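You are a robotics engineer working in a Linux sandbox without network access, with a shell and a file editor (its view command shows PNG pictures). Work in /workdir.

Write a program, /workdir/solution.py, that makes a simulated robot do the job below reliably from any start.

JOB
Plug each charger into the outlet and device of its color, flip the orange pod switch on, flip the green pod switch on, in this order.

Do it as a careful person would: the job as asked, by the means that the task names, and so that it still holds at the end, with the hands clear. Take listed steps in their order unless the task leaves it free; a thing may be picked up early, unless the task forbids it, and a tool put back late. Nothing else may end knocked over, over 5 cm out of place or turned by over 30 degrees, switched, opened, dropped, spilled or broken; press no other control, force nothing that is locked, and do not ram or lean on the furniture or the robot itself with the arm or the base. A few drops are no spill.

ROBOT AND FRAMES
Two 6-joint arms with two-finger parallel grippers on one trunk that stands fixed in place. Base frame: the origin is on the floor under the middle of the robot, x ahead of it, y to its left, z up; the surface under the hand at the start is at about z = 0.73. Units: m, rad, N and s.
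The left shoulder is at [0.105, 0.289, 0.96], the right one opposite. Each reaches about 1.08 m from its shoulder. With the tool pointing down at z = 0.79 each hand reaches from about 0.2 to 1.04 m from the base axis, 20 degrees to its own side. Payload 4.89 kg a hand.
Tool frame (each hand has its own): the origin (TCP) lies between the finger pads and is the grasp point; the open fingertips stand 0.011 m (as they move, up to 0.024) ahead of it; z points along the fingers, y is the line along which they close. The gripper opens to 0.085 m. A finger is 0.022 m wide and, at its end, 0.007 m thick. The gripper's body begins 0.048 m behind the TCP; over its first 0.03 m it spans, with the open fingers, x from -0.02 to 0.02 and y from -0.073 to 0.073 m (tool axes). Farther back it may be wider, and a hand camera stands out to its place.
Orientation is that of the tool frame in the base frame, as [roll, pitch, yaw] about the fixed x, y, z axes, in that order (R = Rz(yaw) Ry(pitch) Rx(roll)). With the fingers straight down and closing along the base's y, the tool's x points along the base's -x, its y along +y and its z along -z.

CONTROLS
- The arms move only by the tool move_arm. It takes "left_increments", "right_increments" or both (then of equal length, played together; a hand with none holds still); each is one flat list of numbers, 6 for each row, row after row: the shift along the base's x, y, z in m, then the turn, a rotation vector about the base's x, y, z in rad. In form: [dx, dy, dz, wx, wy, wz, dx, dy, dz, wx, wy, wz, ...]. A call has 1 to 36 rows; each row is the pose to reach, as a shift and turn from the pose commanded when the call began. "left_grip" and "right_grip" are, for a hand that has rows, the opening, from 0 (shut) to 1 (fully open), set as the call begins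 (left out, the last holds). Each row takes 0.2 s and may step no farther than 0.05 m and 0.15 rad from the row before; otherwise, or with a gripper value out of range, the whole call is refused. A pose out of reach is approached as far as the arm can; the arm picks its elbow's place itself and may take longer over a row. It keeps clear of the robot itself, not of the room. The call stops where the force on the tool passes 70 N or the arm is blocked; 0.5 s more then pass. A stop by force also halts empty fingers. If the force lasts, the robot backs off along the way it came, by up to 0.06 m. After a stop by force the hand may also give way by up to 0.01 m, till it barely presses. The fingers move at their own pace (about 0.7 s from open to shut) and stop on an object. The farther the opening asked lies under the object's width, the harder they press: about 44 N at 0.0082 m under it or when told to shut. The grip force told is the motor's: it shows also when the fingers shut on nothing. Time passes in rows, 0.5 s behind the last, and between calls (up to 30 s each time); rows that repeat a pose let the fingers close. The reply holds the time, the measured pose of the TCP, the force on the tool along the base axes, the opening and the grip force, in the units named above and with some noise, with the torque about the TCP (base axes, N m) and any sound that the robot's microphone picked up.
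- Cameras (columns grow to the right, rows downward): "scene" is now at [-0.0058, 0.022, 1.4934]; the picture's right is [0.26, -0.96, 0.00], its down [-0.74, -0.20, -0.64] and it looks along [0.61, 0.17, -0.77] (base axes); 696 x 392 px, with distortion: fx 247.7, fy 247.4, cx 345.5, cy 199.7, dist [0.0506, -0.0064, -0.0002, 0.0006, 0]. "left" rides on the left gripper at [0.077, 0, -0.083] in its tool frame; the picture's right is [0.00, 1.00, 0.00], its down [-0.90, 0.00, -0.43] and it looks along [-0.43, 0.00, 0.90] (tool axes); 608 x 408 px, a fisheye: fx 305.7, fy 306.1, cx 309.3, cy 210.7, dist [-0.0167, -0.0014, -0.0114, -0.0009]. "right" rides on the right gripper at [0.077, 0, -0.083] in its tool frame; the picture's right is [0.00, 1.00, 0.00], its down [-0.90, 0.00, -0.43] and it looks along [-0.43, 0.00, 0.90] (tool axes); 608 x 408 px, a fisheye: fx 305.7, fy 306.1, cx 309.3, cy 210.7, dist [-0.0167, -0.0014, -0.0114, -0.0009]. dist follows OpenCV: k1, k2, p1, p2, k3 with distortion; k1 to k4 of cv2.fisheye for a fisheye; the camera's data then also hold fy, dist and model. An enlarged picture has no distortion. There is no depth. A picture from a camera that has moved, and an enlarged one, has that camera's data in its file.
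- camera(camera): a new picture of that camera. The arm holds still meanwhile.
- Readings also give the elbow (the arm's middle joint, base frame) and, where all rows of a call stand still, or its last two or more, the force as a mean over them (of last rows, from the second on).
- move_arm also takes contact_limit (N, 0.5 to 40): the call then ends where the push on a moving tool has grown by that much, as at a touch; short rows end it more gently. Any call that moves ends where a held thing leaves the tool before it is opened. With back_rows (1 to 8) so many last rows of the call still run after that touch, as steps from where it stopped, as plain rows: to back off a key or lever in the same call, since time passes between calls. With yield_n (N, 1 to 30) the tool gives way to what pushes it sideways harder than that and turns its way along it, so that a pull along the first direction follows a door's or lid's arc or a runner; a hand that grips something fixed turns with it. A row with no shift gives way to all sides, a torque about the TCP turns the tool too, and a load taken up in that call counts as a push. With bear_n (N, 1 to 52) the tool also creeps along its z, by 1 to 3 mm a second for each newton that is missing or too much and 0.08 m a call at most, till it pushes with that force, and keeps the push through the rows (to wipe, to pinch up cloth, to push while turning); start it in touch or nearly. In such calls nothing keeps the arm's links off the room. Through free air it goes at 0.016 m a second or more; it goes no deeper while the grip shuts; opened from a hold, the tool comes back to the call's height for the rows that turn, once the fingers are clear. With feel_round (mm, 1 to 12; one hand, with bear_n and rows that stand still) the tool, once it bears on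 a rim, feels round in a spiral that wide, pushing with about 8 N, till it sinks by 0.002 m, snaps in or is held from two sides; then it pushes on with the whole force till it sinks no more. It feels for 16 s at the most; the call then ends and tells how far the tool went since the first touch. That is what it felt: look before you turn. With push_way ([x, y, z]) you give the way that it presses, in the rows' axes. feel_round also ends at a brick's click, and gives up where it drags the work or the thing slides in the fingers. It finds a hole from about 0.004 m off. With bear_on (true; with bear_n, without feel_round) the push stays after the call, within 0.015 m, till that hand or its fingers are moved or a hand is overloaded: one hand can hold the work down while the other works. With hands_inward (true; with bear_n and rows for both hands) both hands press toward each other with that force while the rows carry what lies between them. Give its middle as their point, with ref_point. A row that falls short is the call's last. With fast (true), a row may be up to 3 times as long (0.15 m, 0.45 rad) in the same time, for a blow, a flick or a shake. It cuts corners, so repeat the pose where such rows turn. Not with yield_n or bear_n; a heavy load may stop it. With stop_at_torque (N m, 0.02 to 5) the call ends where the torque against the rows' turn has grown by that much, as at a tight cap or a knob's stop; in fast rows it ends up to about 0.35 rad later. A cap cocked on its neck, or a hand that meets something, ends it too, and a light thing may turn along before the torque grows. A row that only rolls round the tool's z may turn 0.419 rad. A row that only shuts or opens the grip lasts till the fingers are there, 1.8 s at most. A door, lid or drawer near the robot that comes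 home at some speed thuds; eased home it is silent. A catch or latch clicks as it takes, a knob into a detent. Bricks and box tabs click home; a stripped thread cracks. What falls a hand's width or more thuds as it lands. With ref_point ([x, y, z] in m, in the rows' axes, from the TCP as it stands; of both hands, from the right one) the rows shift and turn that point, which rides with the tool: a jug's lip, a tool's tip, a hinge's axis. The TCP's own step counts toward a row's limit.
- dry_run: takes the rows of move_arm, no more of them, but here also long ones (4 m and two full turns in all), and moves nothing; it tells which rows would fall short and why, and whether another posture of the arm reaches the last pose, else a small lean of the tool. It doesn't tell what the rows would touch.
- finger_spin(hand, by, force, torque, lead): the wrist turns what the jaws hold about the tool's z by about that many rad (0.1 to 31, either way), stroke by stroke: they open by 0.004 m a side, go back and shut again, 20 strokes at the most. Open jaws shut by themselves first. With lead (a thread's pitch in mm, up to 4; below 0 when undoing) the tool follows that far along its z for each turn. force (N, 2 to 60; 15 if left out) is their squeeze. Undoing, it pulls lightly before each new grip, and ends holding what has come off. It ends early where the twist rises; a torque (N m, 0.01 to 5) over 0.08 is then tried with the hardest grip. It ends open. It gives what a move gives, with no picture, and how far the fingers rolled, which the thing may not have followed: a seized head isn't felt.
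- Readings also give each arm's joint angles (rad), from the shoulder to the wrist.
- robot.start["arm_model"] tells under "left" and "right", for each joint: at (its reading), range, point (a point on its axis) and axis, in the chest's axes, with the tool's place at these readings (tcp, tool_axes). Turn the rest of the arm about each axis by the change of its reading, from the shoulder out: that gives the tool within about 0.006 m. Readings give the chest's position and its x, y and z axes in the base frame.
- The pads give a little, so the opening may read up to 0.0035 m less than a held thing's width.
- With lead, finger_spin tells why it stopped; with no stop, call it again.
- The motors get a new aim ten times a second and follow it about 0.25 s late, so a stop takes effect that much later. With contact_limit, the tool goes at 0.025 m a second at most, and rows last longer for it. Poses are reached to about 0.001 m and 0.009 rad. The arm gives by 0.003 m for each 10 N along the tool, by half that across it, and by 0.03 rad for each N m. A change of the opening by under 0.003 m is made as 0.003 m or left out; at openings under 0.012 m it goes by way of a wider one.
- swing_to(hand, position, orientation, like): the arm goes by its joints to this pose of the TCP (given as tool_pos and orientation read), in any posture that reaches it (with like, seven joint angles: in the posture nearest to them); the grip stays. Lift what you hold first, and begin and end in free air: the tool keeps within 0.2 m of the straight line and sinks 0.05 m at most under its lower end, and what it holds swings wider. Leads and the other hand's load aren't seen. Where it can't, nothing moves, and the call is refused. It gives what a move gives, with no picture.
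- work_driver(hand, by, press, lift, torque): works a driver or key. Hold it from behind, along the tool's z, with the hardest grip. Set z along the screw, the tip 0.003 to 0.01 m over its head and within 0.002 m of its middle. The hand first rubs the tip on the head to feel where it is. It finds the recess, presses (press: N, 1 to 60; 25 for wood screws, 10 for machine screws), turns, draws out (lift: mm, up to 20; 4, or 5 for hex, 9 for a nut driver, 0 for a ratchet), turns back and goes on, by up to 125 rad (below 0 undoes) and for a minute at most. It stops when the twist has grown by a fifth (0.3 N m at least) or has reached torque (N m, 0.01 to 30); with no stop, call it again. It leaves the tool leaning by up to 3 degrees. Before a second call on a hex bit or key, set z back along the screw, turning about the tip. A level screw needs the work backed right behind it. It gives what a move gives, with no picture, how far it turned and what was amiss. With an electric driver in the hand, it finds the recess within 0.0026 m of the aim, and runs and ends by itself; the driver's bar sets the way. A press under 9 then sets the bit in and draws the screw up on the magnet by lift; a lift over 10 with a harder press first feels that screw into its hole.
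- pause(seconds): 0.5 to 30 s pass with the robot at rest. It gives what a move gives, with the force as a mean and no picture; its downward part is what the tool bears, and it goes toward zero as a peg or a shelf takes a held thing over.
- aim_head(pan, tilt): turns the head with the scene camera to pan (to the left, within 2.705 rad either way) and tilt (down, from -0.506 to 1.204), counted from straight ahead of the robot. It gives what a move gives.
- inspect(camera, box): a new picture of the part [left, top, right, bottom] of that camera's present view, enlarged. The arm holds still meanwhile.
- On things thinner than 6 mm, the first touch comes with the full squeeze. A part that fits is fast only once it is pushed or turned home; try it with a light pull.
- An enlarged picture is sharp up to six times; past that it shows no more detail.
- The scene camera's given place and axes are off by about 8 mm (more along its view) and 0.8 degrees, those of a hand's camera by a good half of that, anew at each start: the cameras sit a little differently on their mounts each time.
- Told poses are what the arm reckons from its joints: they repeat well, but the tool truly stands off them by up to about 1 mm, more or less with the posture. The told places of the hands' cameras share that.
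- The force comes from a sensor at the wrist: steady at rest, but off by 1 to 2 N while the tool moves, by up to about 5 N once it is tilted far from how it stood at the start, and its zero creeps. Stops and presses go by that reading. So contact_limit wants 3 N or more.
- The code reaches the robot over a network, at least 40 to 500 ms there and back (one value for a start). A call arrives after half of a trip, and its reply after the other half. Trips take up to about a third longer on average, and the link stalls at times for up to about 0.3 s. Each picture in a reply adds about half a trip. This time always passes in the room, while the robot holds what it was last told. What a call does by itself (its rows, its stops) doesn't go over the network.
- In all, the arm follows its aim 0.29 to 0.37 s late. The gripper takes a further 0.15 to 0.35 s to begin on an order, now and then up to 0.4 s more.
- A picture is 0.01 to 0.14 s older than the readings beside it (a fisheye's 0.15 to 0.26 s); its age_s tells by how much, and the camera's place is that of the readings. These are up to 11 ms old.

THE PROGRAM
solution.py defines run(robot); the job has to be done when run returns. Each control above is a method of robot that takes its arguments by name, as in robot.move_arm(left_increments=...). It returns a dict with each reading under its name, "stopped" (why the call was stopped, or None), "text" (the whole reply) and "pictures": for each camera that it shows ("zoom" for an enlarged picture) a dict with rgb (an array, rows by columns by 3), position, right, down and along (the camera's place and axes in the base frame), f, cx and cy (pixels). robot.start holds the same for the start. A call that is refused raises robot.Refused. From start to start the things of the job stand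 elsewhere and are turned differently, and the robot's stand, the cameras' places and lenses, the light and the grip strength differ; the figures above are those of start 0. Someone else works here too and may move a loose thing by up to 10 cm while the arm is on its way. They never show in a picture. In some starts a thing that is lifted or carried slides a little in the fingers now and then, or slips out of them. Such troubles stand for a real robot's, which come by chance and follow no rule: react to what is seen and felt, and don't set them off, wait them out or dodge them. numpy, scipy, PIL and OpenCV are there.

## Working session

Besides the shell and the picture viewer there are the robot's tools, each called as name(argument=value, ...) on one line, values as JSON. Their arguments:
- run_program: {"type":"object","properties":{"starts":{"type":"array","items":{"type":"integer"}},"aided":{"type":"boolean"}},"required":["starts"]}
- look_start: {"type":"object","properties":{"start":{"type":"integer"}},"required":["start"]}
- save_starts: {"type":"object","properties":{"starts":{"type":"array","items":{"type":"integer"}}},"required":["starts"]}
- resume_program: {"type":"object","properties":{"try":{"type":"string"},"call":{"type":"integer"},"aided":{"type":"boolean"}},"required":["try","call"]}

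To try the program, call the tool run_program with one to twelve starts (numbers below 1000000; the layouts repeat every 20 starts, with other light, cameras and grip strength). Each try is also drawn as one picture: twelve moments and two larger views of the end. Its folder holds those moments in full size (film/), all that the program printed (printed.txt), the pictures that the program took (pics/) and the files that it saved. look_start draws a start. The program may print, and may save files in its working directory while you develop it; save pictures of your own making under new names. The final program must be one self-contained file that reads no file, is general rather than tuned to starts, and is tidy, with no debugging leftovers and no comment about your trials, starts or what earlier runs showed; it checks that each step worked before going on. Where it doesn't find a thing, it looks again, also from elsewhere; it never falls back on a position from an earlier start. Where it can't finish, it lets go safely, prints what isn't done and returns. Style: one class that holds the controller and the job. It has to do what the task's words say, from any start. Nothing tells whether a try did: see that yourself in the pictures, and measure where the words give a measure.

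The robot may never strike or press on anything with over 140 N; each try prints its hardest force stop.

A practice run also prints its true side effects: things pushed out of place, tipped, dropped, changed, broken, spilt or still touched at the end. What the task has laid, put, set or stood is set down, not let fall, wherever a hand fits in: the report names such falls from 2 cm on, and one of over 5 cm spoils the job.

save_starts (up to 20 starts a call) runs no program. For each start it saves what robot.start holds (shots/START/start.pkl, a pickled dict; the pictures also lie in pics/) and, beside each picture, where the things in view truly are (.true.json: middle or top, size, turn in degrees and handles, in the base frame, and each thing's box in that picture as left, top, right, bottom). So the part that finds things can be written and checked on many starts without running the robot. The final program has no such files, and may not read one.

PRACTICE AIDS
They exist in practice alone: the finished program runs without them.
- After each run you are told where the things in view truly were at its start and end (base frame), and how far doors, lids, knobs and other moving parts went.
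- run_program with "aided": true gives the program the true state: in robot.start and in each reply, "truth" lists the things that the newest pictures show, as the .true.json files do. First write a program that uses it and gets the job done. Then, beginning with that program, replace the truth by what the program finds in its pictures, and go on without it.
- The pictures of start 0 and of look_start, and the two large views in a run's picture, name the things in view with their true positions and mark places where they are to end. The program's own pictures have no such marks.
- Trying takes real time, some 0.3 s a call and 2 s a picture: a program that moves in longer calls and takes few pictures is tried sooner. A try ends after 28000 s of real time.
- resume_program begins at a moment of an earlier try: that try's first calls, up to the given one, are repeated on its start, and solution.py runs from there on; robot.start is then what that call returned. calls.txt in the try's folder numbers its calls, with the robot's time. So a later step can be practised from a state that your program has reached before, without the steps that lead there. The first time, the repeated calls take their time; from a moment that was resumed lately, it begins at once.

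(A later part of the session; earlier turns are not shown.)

```bash
cd /workdir; cat src/a_head.py src/b_cam.py src/c_find.py
```

```text
"""Plugs each charger into the outlet and the device of its colour, then switches both pods on.

The left arm does the work, guided by its own camera. Poses are 4 x 4 matrices in the base
frame. The hand's frame sits at the TCP with z up the fingers, y along the closing line and x
away from the camera. A part's frame sits in the middle of its body with x along its prongs, so
a hand that holds a part squarely has the part's axes.
"""
import itertools
from types import SimpleNamespace

import cv2
import numpy as np
from scipy.spatial.distance import cdist
from scipy.spatial.transform import Rotation


class ChargingJob:
    COLOURS = ('orange', 'green', 'blue')
    HUES = {'orange': (0.63, 0.78), 'green': (-0.75, 0.65), 'blue': (-0.77, -0.64)}
    SWITCHES = ('orange', 'green')

    # The two ends of a lead: the body's size and edge radius, the prongs' length and the black
    # sleeve through which the lead leaves the body.
    SHAPES = {
        'charger': SimpleNamespace(size=np.array([0.048, 0.030, 0.034]), radius=0.0043,
                                   prongs=0.016, sleeve=0.0115, sleeve_radius=0.0039),
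        'plug': SimpleNamespace(size=np.array([0.026, 0.012, 0.012]), radius=0.0025,
                                prongs=0.009, sleeve=0.0094, sleeve_radius=0.0029),
    }
    LEAD_WIDTH = 0.0033
    LEAD_REACH = 0.62
    OUTLET_HEIGHT = 0.042
    PORT_HEIGHTS = {'orange': 0.046, 'green': 0.046, 'blue': 0.0325}
    OUTLET_FRAME = np.array([0.046, 0.040])
    KNOB = np.array([0.0045, 0.0045, 0.0055])

    TOOL_TO_HAND = np.diag([-1.0, 1.0, -1.0])
    CAMERA_PLACE = np.array([-0.0769, 0.0, 0.0826])
    CAMERA_AXES = np.array([[0.0, 0.9026, 0.4305], [1.0, 0.0, 0.0], [0.0, 0.4305, -0.9026]])
    FULL_OPENING = 0.085
    STIFFNESS = 3300

    HOVER = 0.1
    CARRY = 0.042
    STANDOFF = 0.012
    MOST_TRIES = 12
    PROBES = ((0, 0), (0, 1), (0, -1), (1, 0), (-1, 0), (0, 2), (0, -2), (1, 1), (-1, -1), (-1, 1), (1, -1))

    def __init__(self, robot):
        self.robot = robot
        self.reading = robot.start
        self.mount_error = np.zeros(6)
        self.cast = np.zeros(2)
        self.table = 0.73
        self.sockets = {}
        self.lying = {}
        self.decoys = {(colour, kind): [] for colour in self.COLOURS for kind in self.SHAPES}
        self.missed = {part: [] for part in self.decoys}
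        self.tries = dict.fromkeys(self.decoys, 0)
        self.tangled = set()
        self.seated = set()
        self.switched = []
        self.held = None

    # ------------------------------------------------------------------ geometry

    @staticmethod
    def pose(position=(0, 0, 0), yaw=0.0, pitch=0.0, roll=0.0):
        pose = np.eye(4)
        pose[:3, :3] = Rotation.from_euler('xyz', [roll, pitch, yaw]).as_matrix()
        pose[:3, 3] = position
        return pose

    @staticmethod
    def apply(pose, points):
        return np.asarray(points) @ pose[:3, :3].T + pose[:3, 3]

    @staticmethod
    def yaw_of(pose):
        return float(np.arctan2(-pose[0, 1], pose[1, 1]))

    @staticmethod
    def grid(*axes):
        return np.stack(np.meshgrid(*axes, indexing='ij'), -1)

    @staticmethod
    def fingertip(opening):
        """How far the fingertips stand below the TCP at this opening."""
        link = 0.0574
        return 0.024 - link + np.sqrt(link ** 2 - ((opening - 0.0115) / 2) ** 2)

    @staticmethod
    def rounded_box(size, radius):
        turns = np.linspace(0, np.pi / 2, 6)
        corner = np.array([[np.cos(a) * np.cos(b), np.sin(a) * np.cos(b), np.sin(b)]
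                           for a in turns for b in turns])
        corner = np.asarray(size) / 2 - radius + radius * corner
        return np.concatenate([corner * signs for signs in itertools.product((-1, 1), repeat=3)])

    @staticmethod
    def rod(start, end, radius):
        turns = np.linspace(0, 2 * np.pi, 32, endpoint=False)
        return np.array([[x, radius * np.cos(a), radius * np.sin(a)] for x in (start, end) for a in turns])

    def finger_pad(self, opening, side):
        turns = np.linspace(0, np.pi / 2, 7)
        section = np.r_[0.005 * np.c_[np.cos(turns), 1 - np.sin(turns)] + [0.006, 0], [[0.011, 0.038]]]
        return np.array([[end * x, side * (opening / 2 + y), z - self.fingertip(opening)]
                         for x, z in section for end in (-1, 1) for y in (0, 0.0065)])

    # ------------------------------------------------------------------ pictures

    def mount(self, error):
        """The camera's pose in the hand's frame."""
        mount = self.pose(self.CAMERA_PLACE + error[:3])
        mount[:3, :3] = Rotation.from_rotvec(error[3:]).as_matrix() @ self.CAMERA_AXES
        return mount

    def shot_of(self, picture):
        told = self.pose(picture['position'])
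        told[:3, :3] = np.stack([picture['right'], picture['down'], picture['along']], 1)
        hand = told @ np.linalg.inv(self.mount(np.zeros(6)))
        return SimpleNamespace(
            rgb=np.asarray(picture['rgb'], np.float32), hand=hand, maps=None,
            camera=hand @ self.mount(self.mount_error), lens=picture.get('dist'),
            focal=np.array([picture['f'], picture.get('fy', picture['f'])]),
            centre=np.array([picture['cx'], picture['cy']]))

    @staticmethod
    def project(shot, points):
        local = (np.asarray(points) - shot.camera[:3, 3]) @ shot.camera[:3, :3]
        across, depth = local[..., :2], local[..., 2:]
        if shot.lens is None:
            return across / np.maximum(depth, 1e-4) * shot.focal + shot.centre
        radius = np.linalg.norm(across, axis=-1, keepdims=True) + 1e-12
        angle = np.minimum(np.arctan2(radius, depth), 1.3)
        angle = angle * np.polyval([*shot.lens[::-1], 1], angle ** 2)
        return across / radius * angle * shot.focal + shot.centre

    @staticmethod
    def sample(image, pixels):
        """The image's values at these pixels, zero outside of it."""
        flat = np.asarray(pixels, np.float32).reshape(-1, 2)
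        rows = np.resize(flat, (len(flat) // 1024 + 1, 1024, 2))
        values = cv2.remap(image, rows, None, cv2.INTER_LINEAR)
        return values.reshape(-1, *image.shape[2:])[:len(flat)].reshape(pixels.shape[:-1] + image.shape[2:])

    def seen(self, shot, name, points):
        """The values of one of the shot's maps at points of the room."""
        return self.sample(self.maps(shot)[name], self.project(shot, points))

    @staticmethod
    def chroma(shot):
        log = np.log(cv2.GaussianBlur(shot.rgb, (0, 0), 0.8) + 8)
        return log[..., 0] - log[..., 1], log[..., 1] - log[..., 2]

    def balance_colours(self, shots):
        """Takes the camera's colour cast from the wood of the table."""
        wood = []
        for shot in shots:
            red, yellow = (part[:200] for part in self.chroma(shot))
            level = shot.rgb[:200, :, 0]
            chosen = (level > 70) & (level < 245) & (red > 0.05) & (red + yellow > 0.2)
            wood.append(np.c_[red[chosen], yellow[chosen]])
        wood = np.concatenate(wood)
        if len(wood) > 1000:
            self.cast = np.median(wood, 0) - [0.2, 0.28]

    def maps(self, shot):
        """Images that are about 1 where the shot shows a colour or black, and 0 on the table."""
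        if shot.maps is None:
            red, yellow = (part - cast for part, cast in zip(self.chroma(shot), self.cast))
            level = cv2.GaussianBlur(shot.rgb.max(2), (0, 0), 0.8)
            warmth = (red + yellow) / 1.23 - np.maximum(abs(red - 0.7 * yellow) - 0.3, 0)
            wood = ((warmth > 0.2) & (warmth < 0.55) & (level > 50)) | (level > 250)
            lit = np.clip((level - 15) / 25, 0, 1)

            def background(image, default):
                small = cv2.resize(np.where(wood, image, default).astype(np.float32), None,
                                   fx=0.125, fy=0.125, interpolation=cv2.INTER_AREA)
                small = cv2.medianBlur(np.clip(small, 0, 255).astype(np.uint8), 11)
                return cv2.resize(small, level.shape[::-1]).astype(np.float32)

            wood_warmth = np.clip(background(255 * warmth, 100) / 255, 0.15, 0.5)
            wood_level = background(level, np.median(level[wood]) if wood.any() else 128)
            shot.maps = {
                'orange': np.clip((warmth - wood_warmth) / 0.4 - 0.15, 0, 1) * lit,
                'green': np.clip(np.minimum(-red, yellow) / 0.3 - 0.1, 0, 1) * lit,
                'blue': np.clip(np.minimum(-yellow, -red - yellow) / 0.3 - 0.1, 0, 1) * lit,
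                'black': np.clip((0.8 - level / wood_level) / 0.4, 0, 1),
                'wood': np.clip(warmth / 0.2, level > 235, 1) * np.clip(2.5 * level / wood_level - 0.75, 0, 1),
                'level': level,
                'chroma': np.stack([red, yellow], -1) * lit[..., None],
            }
            shot.maps = {name: image.astype(np.float32) for name, image in shot.maps.items()}
        return shot.maps

    # ------------------------------------------------------------------ fitting outlines

    def outline(self, shot, solid, spacing=6.0):
        """Points along the outline of a convex solid in a shot, and their outward normals."""
        pixels = self.project(shot, solid)
        first = cv2.convexHull(pixels.astype(np.float32), returnPoints=False)[:, 0]
        second = np.roll(first, -1)
        sides = pixels[second] - pixels[first]
        lengths = np.linalg.norm(sides, axis=1)
        walked = np.r_[0, np.cumsum(lengths)]
        stops = np.linspace(0, walked[-1], int(np.clip(walked[-1] / spacing, 16, 240)), endpoint=False)
        side = np.searchsorted(walked, stops, 'right') - 1
        share = ((stops - walked[side]) / lengths[side])[:, None]
        points = solid[first[side]] * (1 - share) + solid[second[side]] * share
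        return points, sides[side][:, ::-1] * [1, -1] / lengths[side, None]

    def edges(self, image, pixels, normals, reach):
        """Where the image falls most steeply along each normal, and how steeply."""
        steps = np.arange(-reach - 2, reach + 3.0)
        lines = pixels[:, None] + steps[:, None] * normals[:, None]
        along = normals[:, None, ::-1] * [1, -1]
        profiles = np.mean([self.sample(image, lines + k * along) for k in range(-2, 3)], 0)
        fall = -np.gradient(cv2.GaussianBlur(profiles, (0, 1), max(0.8, reach / 12)), axis=1)
        best = np.argmax((fall * np.exp(-0.5 * (steps / reach) ** 2))[:, 2:-2], 1) + 2
        before, peak, after = (fall[np.arange(len(best)), best + k] for k in (-1, 0, 1))
        between = (before - after) / np.minimum(2 * (before - 2 * peak + after), -1e-9)
        return steps[best] + np.clip(between, -1, 1), peak

    def fit(self, outlines, place, spread, reaches):
        """Moves a model until its outlines lie on the edges in the shots.

        place(values) gives the model's pose and spread says how far each value may be from zero.
        outlines lists (shot, image, solid, keep): a solid of the model, an image in which it is
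        brighter than its surroundings, and keep(points, normals), which picks the visible part of
        its outline. Returns the values and the share of the outline that found its edge.
        """
        values, spread = np.zeros(len(spread)), np.asarray(spread, float)
        for reach in reaches:
            pose, marks = place(values), []
            for shot, image, solid, keep in outlines:
                points, normals = self.outline(shot, self.apply(pose, solid))
                pixels = self.project(shot, points)
                points = self.apply(np.linalg.inv(pose), points)
                chosen = ((pixels > 3) & (pixels < np.array(image.shape[::-1]) - 4)).all(1) & keep(points, normals)
                if chosen.sum() < 4:
                    continue
                points, normals, pixels = points[chosen], normals[chosen], pixels[chosen]
                offsets, steepness = self.edges(image, pixels, normals, reach)
                weights = np.clip(steepness / max(0.6 * np.percentile(steepness, 75), 1e-6), 0, 1)
                marks.append((shot, points, normals, pixels + offsets[:, None] * normals, weights))
            if not marks:
                return values, 0.0

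            def misses(trial):
                pose = place(trial)
                return np.concatenate([((self.project(shot, self.apply(pose, points)) - found) * normals).sum(1)
                                       for shot, points, normals, found, _ in marks])

            weights = np.concatenate([mark[-1] for mark in marks])
            for round_ in range(4):
                miss = misses(values)
                slopes = np.stack([(misses(values + 1e-5 * unit) - miss) / 1e-5 for unit in np.eye(len(values))], 1)
                scale = max(reach / (2 + 2 * round_), 0.7)
                trust = weights / (1 + (miss / scale) ** 2) / (3 * scale) ** 2
                values = values - np.linalg.solve(slopes.T @ (trust[:, None] * slopes) + np.diag(spread ** -2),
                                                  slopes.T @ (trust * miss) + values / spread ** 2)
        return values, float(np.mean((abs(misses(values)) < 2) & (weights > 0.3)))

    def fit_fingers(self, shots, openings):
        """The error of the camera's mount, from the finger pads' outlines in shots of one hand pose."""
        outlines = []
        for shot, opening in zip(shots, openings):
            view = SimpleNamespace(**{**vars(shot), 'camera': np.eye(4)})
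            for side in (-1, 1):
                def clear(_, normals, side=side):
                    return (normals[:, 0] * side < -0.3) | (normals[:, 1] < -0.9)
                outlines.append((view, -shot.rgb[..., 0], self.finger_pad(opening, side), clear))
        return self.fit(outlines, lambda error: np.linalg.inv(self.mount(error)),
                        [0.004] * 3 + [0.006] * 3, (70, 50, 30, 15, 8, 4, 3))

    # ------------------------------------------------------------------ finding things

    @staticmethod
    def peaks(scores, gap, count):
        """The indices of the highest local maxima of a score image, best first."""
        tops = (scores >= cv2.dilate(scores, np.ones((gap, gap), np.uint8))) & (scores > 0.02)
        found = []
        for index in sorted(zip(*np.nonzero(tops)), key=lambda index: -scores[index]):
            if all(np.abs(np.subtract(index, other)).max() > gap // 2 for other in found):
                found.append(index)
                if len(found) == count:
                    break
        return found

    def in_view(self, shot, points):
        """Whether points lie in the sharp middle of a wide shot, clear of the fingers."""
        pixels = self.project(shot, points)
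        return (np.linalg.norm(pixels - shot.centre, axis=-1) < 270) & (pixels[..., 1] > 12) & (pixels[..., 1] < 268)

    def find_row(self, shots, score):
        """Three things, one of each colour, that stand in a row facing the robot.

        score(shot, colour, places) rates a grid of places on the table. Returns their rough places.
        """
        places = self.grid(np.arange(0.45, 1.0, 0.003), np.arange(-0.4, 0.9, 0.003), [self.table])[:, :, 0]
        visible = [self.in_view(shot, places + [0, 0, 0.04])
                   & (np.linalg.norm(places - shot.camera[:3, 3], axis=-1) < 0.55)
                   & (places[..., 0] > shot.camera[0, 3] + 0.1) for shot in shots]
        options = []
        for colour in self.COLOURS:
            total = sum(np.maximum(score(shot, colour, places), 0) * view for shot, view in zip(shots, visible))
            total = (total / (np.sum(visible, 0) + 0.5)).astype(np.float32)
            options.append([(total[index], places[index]) for index in self.peaks(total, 15, 5)])
        rows = []
        for row in itertools.product(*options):
            gaps = [abs(a[1] - b[1]) for a, b in itertools.combinations(row, 2)]
            if all(0.05 < gap[1] < 0.3 and gap[0] < 0.015 + 0.15 * gap[1] for gap in gaps):
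                rows.append((np.prod([rating for rating, _ in row]), [place for _, place in row]))
        return dict(zip(self.COLOURS, max(rows, key=lambda row: row[0])[1])) if rows else None

    def outlet_score(self, shot, colour, places):
        """How much a place looks like the foot of an upright frame of this colour on white."""
        def tint(rise):
            return self.seen(shot, 'chroma', places + [0, 0, self.OUTLET_HEIGHT + rise])

        top, middle, bottom = (tint(rise) @ np.float32(self.HUES[colour]) for rise in (0.018, 0, -0.018))
        top, bottom = (cv2.dilate(cv2.blur(bar, (11, 1)), np.ones((3, 1), np.uint8)) for bar in (top, bottom))
        sides = cv2.dilate(cv2.blur(middle, (1, 5)), np.ones((1, 3), np.uint8))
        bars = np.sort([top, bottom, np.roll(sides, 7, 1), np.roll(sides, -7, 1)], 0)
        white = np.exp(-(cv2.blur(np.linalg.norm(tint(0), axis=-1), (7, 3)) / 0.25) ** 2)
        return 4 * white * ((bars[0] + bars[1]) / 2 - cv2.blur(middle, (7, 3)))

    def device_score(self, shot, colour, places):
        """How much a place looks like the front of a block of this colour on a black holder."""
        low, high = (self.seen(shot, colour, places + [0, 0, rise]) for rise in (0.028, 0.042))
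        block = np.roll(cv2.blur(np.minimum(low, high), (7, 7)), -3, 0)
        holder = cv2.blur(self.seen(shot, 'black', places + [0.02, 0, 0.012]), (41, 13))
        return (block - np.roll(block, 8, 0)) * np.minimum(3 * holder, 1)

    def part_size(self, kind, on_side):
        size = self.SHAPES[kind].size
        return size[[0, 2, 1]] if on_side else size

    def match_part(self, shot, colour, kind, near):
        """The best of many poses for a part lying near a place, and its rating."""
        shape = self.SHAPES[kind]
        half = shape.size / 2
        step = half[1] / 4
        inside = self.grid(np.linspace(-0.8, 0.8, 7) * half[0], np.linspace(-0.6, 0.6, 3) * half[1]).reshape(-1, 2)
        beside = self.grid(np.linspace(-0.8, 0.8, 5) * half[0], np.array([-1, 1]) * (half[1] + 0.005)).reshape(-1, 2)
        around = np.r_[beside, self.grid([half[0] + 0.005], np.array([-0.6, 0, 0.6]) * half[1])[0]]
        sleeve = np.c_[-half[0] - shape.sleeve * np.array([0.45, 0.65, 0.85]), np.zeros(3)]
        lead = np.c_[-half[0] - shape.sleeve - np.array([0.006, 0.010]), np.zeros(2)]
        trials = self.grid(near[0] + step * np.arange(-3, 4), near[1] + step * np.arange(-3, 4),
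                           np.radians(np.arange(-180, 180, 7.5))).reshape(-1, 1, 3)
        cos, sin = np.cos(trials[..., 2]), np.sin(trials[..., 2])

        def values(name, points, height):
            x = trials[..., 0] + cos * points[:, 0] - sin * points[:, 1]
            y = trials[..., 1] + sin * points[:, 0] + cos * points[:, 1]
            return self.seen(shot, name, np.stack([x, y, np.full_like(x, self.table + height)], -1))

        def filled(points):
            return np.minimum(*(values(colour, points, share * shape.size[2]) for share in (0.15, 0.85))).mean(1)

        body = filled(inside) - filled(around)
        tail = (values('black', sleeve, half[2]) * (1 - values(colour, sleeve, half[2]))).mean(1)
        tail = tail + 0.5 * values(colour, lead, 0.8 * half[2]).mean(1)
        alone = 1 - values(colour, 1.8 * around, half[2]).mean(1)
        wood = np.maximum(*(values('wood', 1.6 * beside, height) for height in (0, shape.size[2]))).mean(1)
        ratings = body * alone ** 2 * (1 + 0.5 * tail) * (0.3 + 0.7 * wood)
        x, y, yaw = trials[np.argmax(ratings), 0]
        return self.pose([x, y, self.table + half[2]], yaw), float(ratings.max())

    def spot_part(self, shot, colour, kind, around, span):
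        """Rated poses at which the shot may show the part lying, within span of a place."""
        size = self.SHAPES[kind].size
        step = size[1] / 7
        offsets = np.arange(-span, span, step)
        places = self.grid(around[0] + offsets, around[1] + offsets, [self.table])[:, :, 0]
        foot = np.minimum(*(self.seen(shot, colour, places + [0, 0, share * size[2]]) for share in (0.15, 0.85)))
        blobs = cv2.GaussianBlur(foot, (0, 0), 2.5) - cv2.GaussianBlur(foot, (0, 0), 8)
        if shot.lens is not None:
            blobs *= self.in_view(shot, places + [0, 0, size[2] / 2])
        blobs *= self.open_table(places)
        return [self.match_part(shot, colour, kind, places[index])
                for index in self.peaks(blobs, 11, 3) if blobs[index] > 0.15]

    def part_outlines(self, shot, colour, kind, on_side=False, hidden=None):
        """What fit needs of a part: its coloured body and its black sleeve.

        hidden names what can't be trusted: the 'flanks' between the fingers or the 'front' in a socket.
        """
        shape = self.SHAPES[kind]
        back = -shape.size[0] / 2
        maps = self.maps(shot)

        def clear_of_sleeve(points, normals):
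            clear = (points[:, 0] > 0) | (abs(points[:, 1]) > 1.5 * shape.sleeve_radius)
            if hidden == 'flanks':
                clear &= (abs(normals[:, 0]) < 0.4) | (points[:, 0] < -0.018)
            return clear & (points[:, 0] < 0) if hidden == 'front' else clear

        def clear_of_body_and_lead(points, _):
            return (points[:, 0] < back - 0.6 * shape.sleeve) & (abs(points[:, 1]) > 0.7 * shape.sleeve_radius)

        return [(shot, maps[colour], self.rounded_box(self.part_size(kind, on_side), shape.radius), clear_of_sleeve),
                (shot, -maps['level'], self.rod(back - shape.sleeve, back, shape.sleeve_radius), clear_of_body_and_lead)]

    def fit_lying(self, shot, colour, kind, rough):
        """The exact pose of a part on the table, how well it fits, and whether it lies on its side."""
        results = []
        for on_side in (False, True) if kind == 'charger' else (False,):
            start = self.pose([*rough[:2, 3], self.table + self.part_size(kind, on_side)[2] / 2], self.yaw_of(rough))

            def place(values):
                return start @ self.pose([values[0], values[1], 0], values[2])

            values, quality = self.fit(self.part_outlines(shot, colour, kind, on_side), place,
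                                       [0.005, 0.005, 0.2], (24, 14, 8, 4))
            results.append(SimpleNamespace(pose=place(values), quality=quality, on_side=on_side))
        return max(results, key=lambda result: result.quality)

    def fit_part(self, shot, colour, kind, start, spread, reaches, hidden):
        """The pose of a part that is near start, and how well it fits."""
        def place(values):
            return start @ self.pose(values[:3], *values[3:])

        values, quality = self.fit(self.part_outlines(shot, colour, kind, hidden=hidden), place, spread, reaches)
        return place(values), quality

    def face_grid(self, frame, across, up, step):
        """Points on the upright plane through a frame's origin, rows running upward."""
        return self.apply(frame, self.grid([0], np.arange(-across, across, step), np.arange(-up, up, step))[0]
                          .transpose(1, 0, 2))

    def fit_outlet(self, shots, colour, rough):
        """The middle of an outlet, from its coloured frame, and how well that fits."""
        def everywhere(points, _):
            return np.ones(len(points), bool)

        def plate(size, radius):
            return self.rounded_box([2 * radius, *size], radius) * [0, 1, 1]

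        outlines = []
        for shot in shots:
            tint = self.maps(shot)['chroma'] @ np.float32(self.HUES[colour])
            outlines += [(shot, tint, plate(self.OUTLET_FRAME, 0.004), everywhere),
                         (shot, -tint, plate(self.OUTLET_FRAME - 0.008, 0.001), everywhere)]

        def place(values):
            return rough @ self.pose(values[:3], values[3])

        values, quality = self.fit(outlines, place, [0.01, 0.01, 0.005, 0.1], (70, 50, 30, 15, 8, 4))
        return place(values), quality

    def port_image(self, shot, colour):
        """An image that is bright on a device's coloured shell and dark on what is set into it."""
        maps = self.maps(shot)
        return maps[colour] * np.sqrt(maps['level'])

    def spot_ports(self, shot, colour, rough, across):
        """Places on a device's front, best first, where a round hole is set into its colour."""
        step = 0.00025
        points = self.face_grid(rough, across, 0.025, step)
        shell = self.sample(self.port_image(shot, colour), self.project(shot, points))
        hole = cv2.GaussianBlur(shell, (0, 0), 0.0012 / step)
        shell = cv2.GaussianBlur(shell, (0, 0), 0.0005 / step)
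        turns = np.linspace(0, 2 * np.pi, 12, endpoint=False)
        ring = np.sort([np.roll(shell, np.round(0.005 / step * np.array([np.cos(a), np.sin(a)])).astype(int), (0, 1))
                        for a in turns], 0)[:3].mean(0)
        scores = (ring - hole) / (ring + 2)
        return [points[index] for index in self.peaks(scores, 31, 3) if scores[index] > 0.25]

    def fit_port(self, shots, colour, rough):
        """The middle of a round port, and how well it fits."""
        outlines = [(shot, -self.port_image(shot, colour), self.rod(0, 0, 0.003),
                     lambda points, _: np.ones(len(points), bool)) for shot in shots]

        def place(values):
            return rough @ self.pose(values[:3]) @ np.diag([1, 1 + values[3], 1 + values[3], 1])

        values, quality = self.fit(outlines, place, [0.005, 0.005, 0.005, 0.2], (14, 8, 4))
        return rough @ self.pose(values[:3]), quality

    @staticmethod
    def triangulate(shots, points):
        """Where the sight lines from each shot through its point meet, and by how much they miss."""
        origins = [shot.camera[:3, 3] for shot in shots]
        ways = [(point - origin) / np.linalg.norm(point - origin) for point, origin in zip(points, origins)]
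        across = [np.eye(3) - np.outer(way, way) for way in ways]
        meeting = np.linalg.solve(sum(across), sum(a @ origin for a, origin in zip(across, origins)))
        return meeting, max(np.linalg.norm(a @ (meeting - origin)) for a, origin in zip(across, origins))

    def spot_knobs(self, shot, pod_top):
        """Places on a pod's top, best first, where a small black block stands."""
        step = 0.00025
        points = self.apply(pod_top, self.grid(np.arange(-0.03, 0.03, step), np.arange(-0.025, 0.025, step),
                                               [self.KNOB[2] / 2])[:, :, 0])
        level = self.seen(shot, 'level', points)
        sides = np.minimum(*(np.roll(cv2.blur(level, (9, 21)), shift, 1) for shift in (-18, 18)))
        scores = (sides - cv2.blur(level, (15, 21))) / (sides + 20)
        return [points[index] for index in self.peaks(scores, 31, 3) if scores[index] > 0.15]

    def fit_knob(self, shots, rough):
        """The middle of a switch's knob, and how well it fits."""
        outlines = [(shot, -self.maps(shot)['level'], self.rounded_box(self.KNOB, 0.0005),
                     lambda points, _: np.ones(len(points), bool)) for shot in shots]
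        values, quality = self.fit(outlines, lambda values: rough @ self.pose(values), [0.003] * 3, (14, 8, 4))
        return rough @ self.pose(values), quality


    def slot_ahead(self, shot, colour, knob):
        """How far the pale slot in a pod's top reaches from the knob's middle toward the plug."""
        ahead = np.arange(0.004, 0.014, 0.00025)
        points = self.apply(knob, self.grid(-ahead, [-0.0045, -0.0008, 0.0008, 0.0045], [-self.KNOB[2] / 2])[:, :, 0])
        tint = self.seen(shot, 'chroma', points) @ np.float32(self.HUES[colour])
        shell = np.median(tint[:, [0, 3]])
        return ahead[0] + 0.00025 * np.sum(tint[:, 1:3].mean(1) < 0.45 * shell)
```

```bash
cd /workdir; cat src/d_move.py src/e_setup.py src/f_room.py
```

```text
    # ------------------------------------------------------------------ moving and looking

    def hand(self, side='left'):
        pose = self.pose(self.reading[side + '_tool_pos'])
        pose[:3, :3] = Rotation.from_euler('xyz', self.reading[side + '_orientation']).as_matrix() @ self.TOOL_TO_HAND
        return pose

    def force(self):
        return np.array(self.reading['left_ft_force'], float)

    def width(self):
        return float(self.reading['left_gripper_width'])

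    def heard(self, sound):
        return any(line.startswith('heard') and sound in line for line in self.reading['text'].splitlines())

    def way_to(self, target, side='left'):
        now = self.hand(side)
        return target[:3, 3] - now[:3, 3], Rotation.from_matrix(target[:3, :3] @ now[:3, :3].T).as_rotvec()

    def shift(self, way=(0, 0, 0), turn=(0, 0, 0), opening=None, step=0.04, hold=0, side='left', **options):
        """Moves the hand's commanded pose in a straight line. Returns whether it ran to its end."""
        count = int(np.ceil(max(np.linalg.norm(way) / step, np.linalg.norm(turn) / min(4 * step, 0.13), 1)))
        count = min(count, 36 - hold)
        rows = np.outer(np.minimum(np.arange(1, count + hold + 1) / count, 1), np.r_[way, turn])
        options[side + '_increments'] = rows.ravel().tolist()
        if opening is not None:
            options[side + '_grip'] = float(np.clip(opening / self.FULL_OPENING, 0, 1))
        self.reading = self.robot.move_arm(**options)
        return not self.reading['stopped']

    def go(self, target, side='left', **options):
        """Moves the hand through free air to a pose."""
        for _ in range(3):
            if not self.shift(*self.way_to(target, side), side=side, **options):
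                raise RuntimeError(f"the arm was stopped: {self.reading['stopped']}")
            way, turn = self.way_to(target, side)
            if np.linalg.norm(way) < 0.003 and np.linalg.norm(turn) < 0.03:
                return
        raise RuntimeError('a pose is out of reach')

    def set_opening(self, opening):
        self.shift(opening=opening, hold=4)

    def raised(self, pose, height):
        return self.pose([0, 0, height]) @ pose

    def travel(self, target, **options):
        """Takes the empty hand to a pose by a way that stays above all that is on the table."""
        now = self.hand()
        if now[2, 3] < self.table + self.HOVER - 0.01:
            self.go(self.raised(now, self.table + self.HOVER - now[2, 3]), step=0.02)
        if abs(self.yaw_of(target) - self.yaw_of(now)) > 2.8:
            self.go(self.pose((self.hand()[:3, 3] + target[:3, 3]) / 2))
        self.go(target, hold=2, **options)

    def look(self):
        self.reading = {**self.reading, **self.robot.camera(camera='left')}
        return self.shot_of(self.reading['pictures']['left'])

    def zoom(self, point, span):
        """An enlarged shot of all within span of a point."""
        lens = self.shot_of(self.robot.start['pictures']['left'])
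        lens.camera = self.hand() @ self.mount(self.mount_error)
        size = np.array(lens.rgb.shape[1::-1]) - 1
        half = np.clip(lens.focal[0] * span / np.linalg.norm(point - lens.camera[:3, 3]), 50, size.min() / 2)
        middle = np.clip(self.project(lens, point), half, size - half)
        box = [int(value) for value in np.r_[middle - half, middle + half]]
        self.reading = {**self.reading, **self.robot.inspect(camera='left', box=box)}
        return self.shot_of(self.reading['pictures']['zoom'])

    def look_down(self, x, y):
        """A wide shot of the table from above a place."""
        hand = self.pose(pitch=-0.3)
        hand[:3, 3] = [x, y, self.table + 0.32] - self.apply(hand, self.CAMERA_PLACE)
        self.travel(hand, opening=self.FULL_OPENING)
        return self.look()

    def look_from_both_sides(self, frame, back, span, apart=0.028):
        """Two enlarged shots of a frame's origin, with the hand turned as it will work there."""
        shots = []
        sides = (-1, 1) if self.apply(np.linalg.inv(frame), self.hand()[:3, 3])[1] < 0 else (1, -1)
        for side in sides:
            hand = frame @ self.pose([-back, side * apart, 0])
            hand[2, 3] = self.table + self.HOVER - 0.008
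            self.travel(hand, opening=self.FULL_OPENING)
            shots.append(self.zoom(frame[:3, 3], span))
        return shots

    # ------------------------------------------------------------------ getting to know the place

    def calibrate(self):
        """Finds how the hand's camera really sits, from the fingers seen against the table."""
        for x, y in ((0.33, 0.28), (0.28, 0.12), (0.28, 0.5), (0.42, 0.2)):
            self.travel(self.pose([x, y, self.table + 0.14]), opening=self.FULL_OPENING)
            shots, openings = [], []
            for opening, span in ((self.FULL_OPENING, 0.052), (0.028, 0.032)):
                self.set_opening(opening)
                shots.append(self.zoom(self.apply(self.hand(), [0, 0, -0.005]), span))
                openings.append(self.width())
            error, quality = self.fit_fingers(shots, openings)
            if quality > 0.7:
                self.mount_error = error
                return
        raise RuntimeError("the fingers can't be made out in the hand's camera")

    def viewpoints(self, round_):
        """Places to look down from. Each round has its own."""
        ahead, aside = ((0, 0), (0.07, 0.12), (-0.06, -0.12))[round_ % 3]
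        return [(x + ahead, y + aside) for x, y in
                ((0.28, 0.3), (0.28, 0.55), (0.52, 0.55), (0.52, 0.3), (0.52, 0.05), (0.28, 0.05))]

    @staticmethod
    def sighting(shots, found, height):
        """A socket's place, the line of sight to it, and the height of the table that it implies."""
        sight = found[:3, 3] - np.mean([shot.camera[:3, 3] for shot in shots], 0)
        return SimpleNamespace(place=found[:3, 3], sight=sight, table=found[2, 3] - height)

    def locate_outlet(self, colour, rough):
        for back, apart in ((0.05, 0.028), (0.05, 0.035), (0.07, 0.02)):
            shots = self.look_from_both_sides(rough, back, 0.045, apart)
            found, quality = self.fit_outlet(shots, colour, rough)
            if quality > 0.55:
                return self.sighting(shots, found, self.OUTLET_HEIGHT)
        raise RuntimeError(f'the {colour} outlet was not found')

    def locate_port(self, colour, rough):
        for back, apart in ((0.06, 0.015), (0.075, 0.03)):
            hand = rough @ self.pose([-back, apart - 0.015, 0])
            hand[2, 3] = self.table + self.HOVER
            self.travel(hand, opening=self.FULL_OPENING)
            for place in self.spot_ports(self.zoom(rough[:3, 3], 0.075), colour, rough, 0.07):
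                near = self.pose(place, self.yaw_of(rough))
                shots = self.look_from_both_sides(near, back - 0.02, 0.028)
                for pair in itertools.product(*(self.spot_ports(shot, colour, near, 0.015) for shot in shots)):
                    meeting, miss = self.triangulate(shots, pair)
                    if miss < 0.001 and np.linalg.norm(meeting - place) < 0.03:
                        found, quality = self.fit_port(shots, colour, self.pose(meeting, self.yaw_of(rough)))
                        if quality > 0.6:
                            return self.sighting(shots, found, self.PORT_HEIGHTS[colour])
        raise RuntimeError(f'the port of the {colour} device was not found')

    @staticmethod
    def facing(places):
        """The heading that meets a row of places squarely."""
        places = np.array(list(places))
        return -float(np.arctan(np.polyfit(places[:, 1], places[:, 0], 1)[0]))

    def locate_sockets(self, outlets, devices):
        """Measures the outlets and ports from close by, and evens out their distances by their heights."""
        rows = {}
        for kind, rough, locate in (('charger', outlets, self.locate_outlet), ('plug', devices, self.locate_port)):
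            yaw = self.facing(rough.values())
            rows[kind] = {colour: locate(colour, self.pose(place + [0, 0, self.OUTLET_HEIGHT], yaw))
                          for colour, place in sorted(rough.items(), key=lambda item: -item[1][1])}
        self.table = float(np.median([seen.table for row in rows.values() for seen in row.values()]))
        for kind, row in rows.items():
            places = {colour: seen.place + seen.sight / seen.sight[2] * np.clip(self.table - seen.table, -0.002, 0.002)
                      for colour, seen in row.items()}
            yaw = self.facing(places.values())
            self.sockets.update({(colour, kind): self.pose(place, yaw) for colour, place in places.items()})

    def prepare(self):
        """Clears the right arm away, calibrates, and finds the sockets and the chargers."""
        self.go(self.pose([0.42, -0.55, 1.1]), side='right')
        self.calibrate()
        for round_ in range(3):
            shots = [self.look_down(*place) for place in self.viewpoints(round_)]
            self.balance_colours(shots)
            outlets, devices = self.find_row(shots, self.outlet_score), self.find_row(shots, self.device_score)
            if outlets and devices:
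                try:
                    self.locate_sockets(outlets, devices)
                except RuntimeError as trouble:
                    print(f'{trouble}; looking again')
                    continue
                for shot in shots:
                    self.note_parts(shot, [(colour, 'charger') for colour in self.COLOURS])
                return
        raise RuntimeError('the power strip and the holder were not both found')

    def open_table(self, places):
        """Whether a loose part can lie at these places: not on the fixtures or far behind them."""
        free = np.ones(places.shape[:-1], bool)
        for key, box in self.fixtures().items():
            local = self.apply(np.linalg.inv(box.pose), places)
            free &= (abs(local[..., :2]) > box.half).any(-1) & (local[..., 0] < box.half[0])
        return free

    def note_parts(self, shot, parts):
        """Keeps, for each of these parts, the most convincing place where it has been seen lying."""
        for part in parts:
            for pose, rating in self.spot_part(shot, *part, shot.camera[:2, 3] + [0.15, 0], 0.28):
                doubted = any(np.linalg.norm(pose[:2, 3] - place) < 0.02 for place in self.decoys[part])
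                rating *= 0.5 if doubted else 1
                if (part[0], 'charger') in self.seated:
                    rating *= np.linalg.norm(pose[:2, 3] - self.home((part[0], 'charger'))[:2, 3]) < self.LEAD_REACH
                if rating > (self.lying[part].rating if part in self.lying else 0.3):
                    self.lying[part] = SimpleNamespace(pose=pose, rating=rating, on_side=False)

    def search(self, parts, near):
        """Looks over the table, beginning near a place, until these parts have all been seen."""
        for part in parts:
            self.lying.pop(part, None)
        for round_ in range(3):
            places = [(near[0] - 0.16, near[1])] if round_ == 0 else []
            places += sorted(self.viewpoints(round_), key=lambda place: np.hypot(place[0] + 0.16 - near[0], place[1] - near[1]))
            for x, y in places:
                self.note_parts(self.look_down(max(x, 0.2), y), parts)
                if all(part in self.lying and self.lying[part].rating > 0.85 for part in parts):
                    return
            if all(part in self.lying for part in parts):
                return
        missing = ', '.join(' '.join(part) for part in parts if part not in self.lying)
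        raise RuntimeError(f'not found anywhere on the table: {missing}')

    # ------------------------------------------------------------------ room for the hand

    @staticmethod
    def box(pose, half, top):
        return SimpleNamespace(pose=pose, half=np.array(half), top=top)

    def home(self, part):
        """The pose of a part that is fully plugged in."""
        return self.sockets[part] @ self.pose([-self.SHAPES[part[1]].size[0] / 2, 0, 0])

    def fixtures(self):
        """The power strip and the holder as upright boxes, by the kind of part that they take."""
        boxes = {}
        for kind, depth, overhang, rise in (('charger', 0.05, 0.047, 0.024), ('plug', 0.06, 0.06, 0.011)):
            sockets = [self.sockets[colour, kind] for colour in self.COLOURS]
            across = [self.apply(np.linalg.inv(sockets[0]), socket[:3, 3])[1] for socket in sockets]
            middle = sockets[0] @ self.pose([depth / 2, (min(across) + max(across)) / 2, 0])
            boxes[kind] = self.box(middle, [depth / 2, np.ptp(across) / 2 + overhang],
                                   max(socket[2, 3] for socket in sockets) + rise)
        return boxes

    def part_boxes(self, kind, pose):
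        """A part as two upright boxes: its body, and the slimmer line of its prongs and sleeve."""
        shape = self.SHAPES[kind]
        half = shape.size / 2
        return [self.box(pose, half[:2], pose[2, 3] + half[2]),
                self.box(pose, [half[0] + shape.prongs, half[1] / 2], pose[2, 3] + shape.sleeve_radius)]

    def obstacles(self, but):
        """All that stands on the table as upright boxes, but for one part."""
        poses = {part: seen.pose for part, seen in self.lying.items()}
        poses.update({part: self.home(part) for part in self.seated})
        poses.pop(but, None)
        return [*self.fixtures().values(), *(box for part, pose in poses.items() for box in self.part_boxes(part[1], pose))]

    def gap_to(self, boxes, points):
        """The smallest level distance from the points to a box that is high enough to meet them."""
        gap = np.inf
        for box in boxes:
            low = points[points[:, 2] < box.top + 0.002]
            if len(low):
                beyond = abs(self.apply(np.linalg.inv(box.pose), low)[:, :2]) - box.half
                gap = min(gap, (np.linalg.norm(np.maximum(beyond, 0), axis=1) + np.minimum(beyond.max(1), 0)).min())
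        return gap

    def gripper_points(self, opening):
        """Points on the outside of the fingers and their links, in the hand's frame."""
        points = []
        for rise, thickness, depth in ((0, 0.007, 0.011), (0.005, 0.013, 0.011), (0.036, 0.019, 0.02),
                                       (0.041, 0.031, 0.02), (0.05, 0.036, 0.02), (0.058, 0.042, 0.02),
                                       (0.07, 0.05, 0.02)):
            across = np.linspace(opening / 2, opening / 2 + thickness, 6)
            points.append(self.grid(np.linspace(-depth, depth, 5), np.r_[-across, across],
                                    [rise - self.fingertip(opening)]).reshape(-1, 3))
        return np.concatenate(points)

    def corridor(self, part):
        """The room in front of a socket that the hand and the part need to plug in."""
        shape = self.SHAPES[part[1]]
        length = shape.size[0] + shape.prongs + shape.sleeve + self.STANDOFF
        middle = self.sockets[part] @ self.pose([-length / 2, 0, 0])
        return self.box(middle, [length / 2, shape.size[1] / 2 + 0.02], np.inf)

    def footprint(self, kind, pose):
        """Points around a part's outline, seen from above."""
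        return np.concatenate([self.apply(pose, self.grid(np.linspace(-1, 1, 7) * box.half[0],
                                                          [-box.half[1], box.half[1]], [0]).reshape(-1, 3))
                               for box in self.part_boxes(kind, pose)])

    def blockers(self, part):
        """The loose chargers that lie in front of this part's socket."""
        return [other for other, seen in self.lying.items() if other != part and other[1] == 'charger'
                and self.gap_to([self.corridor(part)], self.footprint('charger', seen.pose)) < 0.003]

    def free_place(self, part, start, yaws, rolls=(0,), tow=None):
        """The shortest level way to where the part is easy to take at these headings and leans of the hand.

        A part that must wait for its own socket is also kept out of the way of the others. With tow, the
        grasp by which it will be slid there, the way must be open and lead out from under other leads.
        """
        kind = part[1]
        boxes = self.obstacles(part)
        lanes = [self.corridor(other) for other in self.sockets if other not in self.seated and self.blockers(part)]
        opening = self.SHAPES[kind].size[1] + 0.011
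        hand = self.gripper_points(opening) + [-0.003, 0, self.fingertip(opening) + 0.002]
        poses = [self.pose([*start[:2, 3], self.table], yaw) for yaw in yaws]
        hand = np.concatenate([self.apply(pose @ self.pose(roll=roll), hand) for pose in poses for roll in rolls])
        outline = np.concatenate([self.footprint(kind, pose) for pose in poses])
        track = self.footprint(kind, poses[0])
        leeway = min(self.gap_to(boxes, track) - 0.001, 0.003)
        ways = self.grid(np.arange(-0.2, 0.061, 0.01), np.arange(-0.12, 0.121, 0.01), [0]).reshape(-1, 3)
        best = -np.inf, np.zeros(3)
        for way in sorted(ways, key=np.linalg.norm):
            if not -0.42 < start[0, 3] + way[0] - self.sockets[part][0, 3] < -0.04:
                continue
            room = min(self.gap_to(boxes, hand + way), self.gap_to(boxes + lanes, outline + way))
            steps = np.outer(np.linspace(0, 1, 8), way)
            if tow and len(tow.leads):
                passing = cdist((tow.hand[:3, 3] + steps)[:, :2], tow.leads[:, :2]).min(1)
                room = min(room, cdist((outline + way)[:, :2], tow.leads[:, :2]).min() - 0.004)
                room = min(room, 0.005) if passing.min() < min(passing[0] - 0.002, 0.015) else room
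            if tow and self.gap_to(boxes, (track + steps[:, None]).reshape(-1, 3)) < leeway:
                room = min(room, 0.012) - 0.02
            if room > best[0]:
                best = room, way
            if room > 0.012:
                break
        return best[1]
```

```bash
cd /workdir; cat src/g_pick.py
```

```text
    # ------------------------------------------------------------------ taking and carrying

    def hand_yaw(self, pose):
        """The hand's heading over a lying part: the part's own, or its reverse if the wrist can't."""
        yaw = self.yaw_of(pose)
        return yaw if -2.6 < yaw < 2.0 else yaw - np.copysign(np.pi, yaw)

    def examine(self, part):
        """Hovers squarely over a loose part, wherever it is by now, and measures how it lies."""
        colour, kind = part
        near = self.sockets[part][:3, 3] - [0.12, 0, 0]
        for _ in range(8):
            if part not in self.lying:
                self.search([part], near)
            rough = self.lying[part].pose
            near = rough[:3, 3]
            hover = self.pose([*near[:2], self.table + self.HOVER], self.hand_yaw(rough))
            self.travel(hover, opening=0.05)
            shot = self.zoom(near, 0.06)
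            spotted = max(self.spot_part(shot, colour, kind, near, 0.05), key=lambda seen: seen[1], default=None)
            found = self.fit_lying(shot, colour, kind, spotted[0]) if spotted and spotted[1] > 0.5 else None
            if found is None or found.quality < 0.45:
                self.decoys[part].append(near[:2])
                del self.lying[part]
                continue
            found.rating, found.shot = spotted[1], shot
            self.lying[part] = found
            if (np.linalg.norm(found.pose[:2, 3] - near[:2]) < 0.012
                    and abs(np.sin(self.yaw_of(found.pose) - self.yaw_of(hover))) < 0.2
                    and np.cos(self.hand_yaw(found.pose) - self.yaw_of(hover)) > 0):
                self.note_neighbours(shot, part)
                return found
        raise RuntimeError(f"the {colour} {kind} can't be made out from close by")

    def note_neighbours(self, shot, part):
        """Corrects the places of the other loose parts of this kind that a close shot shows."""
        for other in [(colour, part[1]) for colour in self.COLOURS]:
            if other != part and other not in self.seated:
                for rough, rating in self.spot_part(shot, *other, self.lying[part].pose[:3, 3], 0.06)[:1]:
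                    found = self.fit_lying(shot, *other, rough)
                    if rating > 0.8 and found.quality > 0.6:
                        found.rating = rating
                        self.lying[other] = found

    def other_leads(self, part, seen):
        """Points near a part where a lead of another colour may run, in layers from the table to its top."""
        offsets = np.arange(-0.07, 0.07, 0.002)
        heights = self.table + 0.002 + np.linspace(0, self.SHAPES[part[1]].size[2], 4)
        places = self.grid(seen.pose[0, 3] + offsets, seen.pose[1, 3] + offsets, heights).reshape(-1, 3)
        shown = np.max([self.seen(seen.shot, colour, places) for colour in self.COLOURS if colour != part[0]], 0)
        return places[shown > 0.6]

    def layers_met(self, leads, hand, width, opening):
        """In how many of the layers of these points the fingers would meet a lead."""
        x, y, z = self.apply(np.linalg.inv(hand), leads).T
        met = (abs(x) < 0.013) & (width / 2 < abs(y)) & (abs(y) < opening / 2 + 0.008) & (z > -self.fingertip(width) - 0.002)
        return int(np.sum(np.unique(leads[met, 2], return_counts=True)[1] > 1))

    def holds(self, kind, on_side):
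        """Where a lying part can be pinched: the place along it, its width there and the tips' height."""
        shape = self.SHAPES[kind]
        half = shape.size / 2
        if kind == 'charger':
            body = itertools.product((-0.003, -0.010, 0.005, -0.018, 0.016), (0.0045, 0.010, 0.018, 0.024))
        else:
            body = itertools.product((-0.004, -0.009, -0.001, -0.016, 0.015), (0.0015, 0.0045))
        holds = [(along, shape.size[2 if on_side else 1], rise) for along, rise in body]
        holds.append((-half[0] - 0.0135, 2 * shape.sleeve_radius, half[2] - 0.005))
        if kind == 'plug':
            holds.append((-half[0] - shape.sleeve - 0.013, self.LEAD_WIDTH, 0.001))
        return holds

    def plan_grasp(self, part, seen):
        """The best grasp. A firm one is good enough to plug in with; the others serve to tow the part."""
        half = self.SHAPES[part[1]].size / 2
        boxes = self.obstacles(part)
        yaw = self.hand_yaw(seen.pose)
        leads = self.other_leads(part, seen)
        local = self.apply(np.linalg.inv(seen.pose), leads)
        draped = np.sum((abs(local[:, :2]) < 0.8 * half[:2]).all(1) & (local[:, 2] > half[2])) > 3
        caught = (draped or part in self.tangled) and self.tries[part] % 4 != 3
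        grasps = []
        for (along, width, rise), slack, roll in itertools.product(self.holds(part[1], seen.on_side), (0.011, 0.007),
                                                                   (0, -0.15, 0.15, -0.3, 0.3)):
            opening = width + slack + 0.5 * abs(roll) * width
            height = max(rise, (opening / 2 + 0.007) * abs(roll) + 0.001)
            hand = (self.pose([*self.apply(seen.pose, [along, 0, 0])[:2], self.table + height], yaw, roll=roll)
                    @ self.pose([0, 0, self.fingertip(width)]))
            gap = self.gap_to(boxes, self.apply(hand, self.gripper_points(opening)))
            firm = (yaw == self.yaw_of(seen.pose) and roll == 0 and rise < 0.012 and gap > 0.002
                    and -0.011 < along < half[0] - 0.0135 and not caught)
            cost = (10 * (not firm) + 3000 * max(0.004 - gap, 0) + 8 * self.missed[part].count(along)
                    + (6 if caught else 1.5) * self.layers_met(leads, hand, width, opening)
                    + 100 * (abs(along + 0.0035) + rise) + (slack < 0.01) + 15 * abs(roll))
            grasps.append(SimpleNamespace(hand=hand, opening=opening, width=width, along=along, firm=firm,
                                          cost=cost, leads=leads if caught else []))
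        return min(grasps, key=lambda grasp: grasp.cost)

    def pinch(self, part, grasp):
        """Comes down on a lying part along the fingers and shuts them on it."""
        self.missed[part].append(grasp.along)
        back = (self.table + self.HOVER - 0.008 - grasp.hand[2, 3]) / grasp.hand[2, 2]
        self.go(grasp.hand @ self.pose([0, 0, back]), opening=grasp.opening, hold=3)
        self.shift(*self.way_to(grasp.hand), step=0.01, contact_limit=6)
        if self.hand()[2, 3] > grasp.hand[2, 3] + 0.003:
            raise RuntimeError('the fingers met something on their way down')
        self.set_opening(0)
        if self.width() < 0.5 * grasp.width:
            raise RuntimeError('the fingers shut on nothing')

    def take(self, part, seen, grasp):
        """Takes a lying part by its body."""
        size = self.SHAPES[part[1]].size
        self.pinch(part, grasp)
        width = self.width()
        on_side = seen.on_side and width > size[1:].mean()
        if not -0.0025 < width - size[2 if on_side else 1] < 0.0015:
            self.set_opening(grasp.opening)
            raise RuntimeError(f'the fingers shut on {1000 * width:.0f} mm')
        self.missed[part].clear()
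        self.held = SimpleNamespace(part=part, width=width, on_side=on_side, trail=[], rest=self.force(),
                                    grip=np.linalg.inv(self.hand()) @ seen.pose)
        del self.lying[part]

    def tow(self, part, seen, grasp):
        """Slides a part over the table to where, and turned as, it can be taken firmly."""
        yaw = self.yaw_of(seen.pose)
        turn = 0.0 if self.hand_yaw(seen.pose) == yaw else np.copysign(1.3, yaw) - yaw
        way = self.free_place(part, seen.pose, yaw + np.linspace(0, turn, 4), tow=grasp)
        self.pinch(part, grasp)
        self.shift([0, 0, 0.002])
        if self.shift(way, step=0.005, contact_limit=8) and turn:
            self.shift(turn=[0, 0, turn], step=0.025, contact_limit=8)
        self.shift([0, 0, -0.002])
        self.set_opening(self.width() + 0.009)
        self.missed[part].clear()
        self.tangled.discard(part)
        seen.pose = self.hand() @ np.linalg.inv(grasp.hand) @ seen.pose

    def stand_up(self):
        """Sets down a charger that was taken on its side, and rolls it over its edge by the sleeve."""
        part = self.held.part
        shape = self.SHAPES[part[1]]
        width = 2 * shape.sleeve_radius
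        self.set_down(0.0, (-0.6, 0, 0.6))
        seen = self.examine(part)
        axis = self.pose(self.apply(seen.pose, [-shape.size[0] / 2 - 0.0135, 0, 0]), self.hand_yaw(seen.pose))
        hands = [axis @ self.pose(roll=roll) @ self.pose([0, 0, self.fingertip(width) - 0.004])
                 for roll in np.linspace(0.6, -0.6, 5)]
        self.pinch(part, SimpleNamespace(hand=hands[0], opening=width + 0.009, width=width, along=None))
        for hand in hands:
            self.shift(*self.way_to(self.raised(hand, 0.008)), step=0.02)
        self.shift([0, 0, -0.006], step=0.002, contact_limit=4)
        self.set_opening(width + 0.012)
        self.shift(0.04 * self.hand()[:3, 2], step=0.008)

    def let_go(self):
        self.set_opening(max(self.width(), self.held.width) + 0.009)
        self.held = None

    def check_held(self):
        if self.width() < 0.5 * self.held.width:
            part, self.held = self.held.part, None
            self.lying[part] = SimpleNamespace(pose=self.hand(), rating=0, on_side=False)
            raise RuntimeError('it slipped out of the fingers')

    def carry(self, pose, hold=0):
        """Moves the held part to a pose, and stops if it or its lead is held back."""
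        self.held.trail.append(self.hand())
        for _ in range(3):
            way, turn = self.way_to(pose @ np.linalg.inv(self.held.grip))
            went = self.shift(way, turn, step=0.02, hold=hold, contact_limit=5)
            self.check_held()
            if not went:
                self.tangled.add(self.held.part)
                raise RuntimeError('it was held back on the way')
            if np.linalg.norm(self.way_to(pose @ np.linalg.inv(self.held.grip))[0]) < 0.003:
                return
        raise RuntimeError('a pose is out of reach')

    def lift(self):
        now = self.hand() @ self.held.grip
        half = self.SHAPES[self.held.part[1]].size[2] / 2
        self.carry(self.raised(now, self.table + self.CARRY + half - now[2, 3]))
        return self.hand() @ self.held.grip

    def measure_grip(self):
        """Looks at how the held part sits in the fingers by now."""
        colour, kind = self.held.part
        shape = self.SHAPES[kind]
        aim = self.apply(self.hand() @ self.held.grip, [-0.3 * shape.sleeve, 0, 0])
        shot = self.zoom(aim, 0.5 * shape.size[0] + 0.012)
        self.check_held()
        start = shot.hand @ self.held.grip
        for slide, tilt in ((0.0008, 0.02), (0.005, 0.2)):
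            pose, quality = self.fit_part(shot, colour, kind, start, [0.002 + slide, 0.0005, slide, 0.005, tilt, 0.005],
                                          (60, 40, 25, 15, 8, 4), 'flanks')
            if quality > 0.7 and np.linalg.norm(pose[:3, 3] - start[:3, 3]) < 0.002:
                break
        if quality < 0.45:
            raise RuntimeError("how it sits in the fingers can't be made out")
        self.held.grip = np.linalg.inv(shot.hand) @ pose

    def set_down(self, yaw=None, rolls=(0,)):
        """Puts the held part on a free place of the table and lets go of it."""
        part = self.held.part
        now = self.lift()
        yaw = self.yaw_of(now) if yaw is None else yaw
        self.carry(self.pose(now[:3, 3] + self.free_place(part, now, [yaw], rolls), yaw))
        self.lower()

    def take_back(self):
        """Carries the held part back the way that it came and lets go of it there."""
        trail = [self.hand()]
        for hand in self.held.trail[:0:-1]:
            if np.linalg.norm(hand[:3, 3] - trail[-1][:3, 3]) > 0.005:
                trail.append(hand)
        for hand in trail[1:]:
            self.shift(*self.way_to(hand), step=0.02, contact_limit=10)
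            self.check_held()
        self.lower()

    def lower(self):
        """Lowers the held part until the table bears it, and lets go of it."""
        self.shift([0, 0, self.table + self.fingertip(self.held.width) - self.hand()[2, 3]], step=0.005, contact_limit=4)
        self.relax(self.held.rest)
        self.lying[self.held.part] = SimpleNamespace(pose=self.hand() @ self.held.grip, rating=1, on_side=False)
        self.let_go()
```

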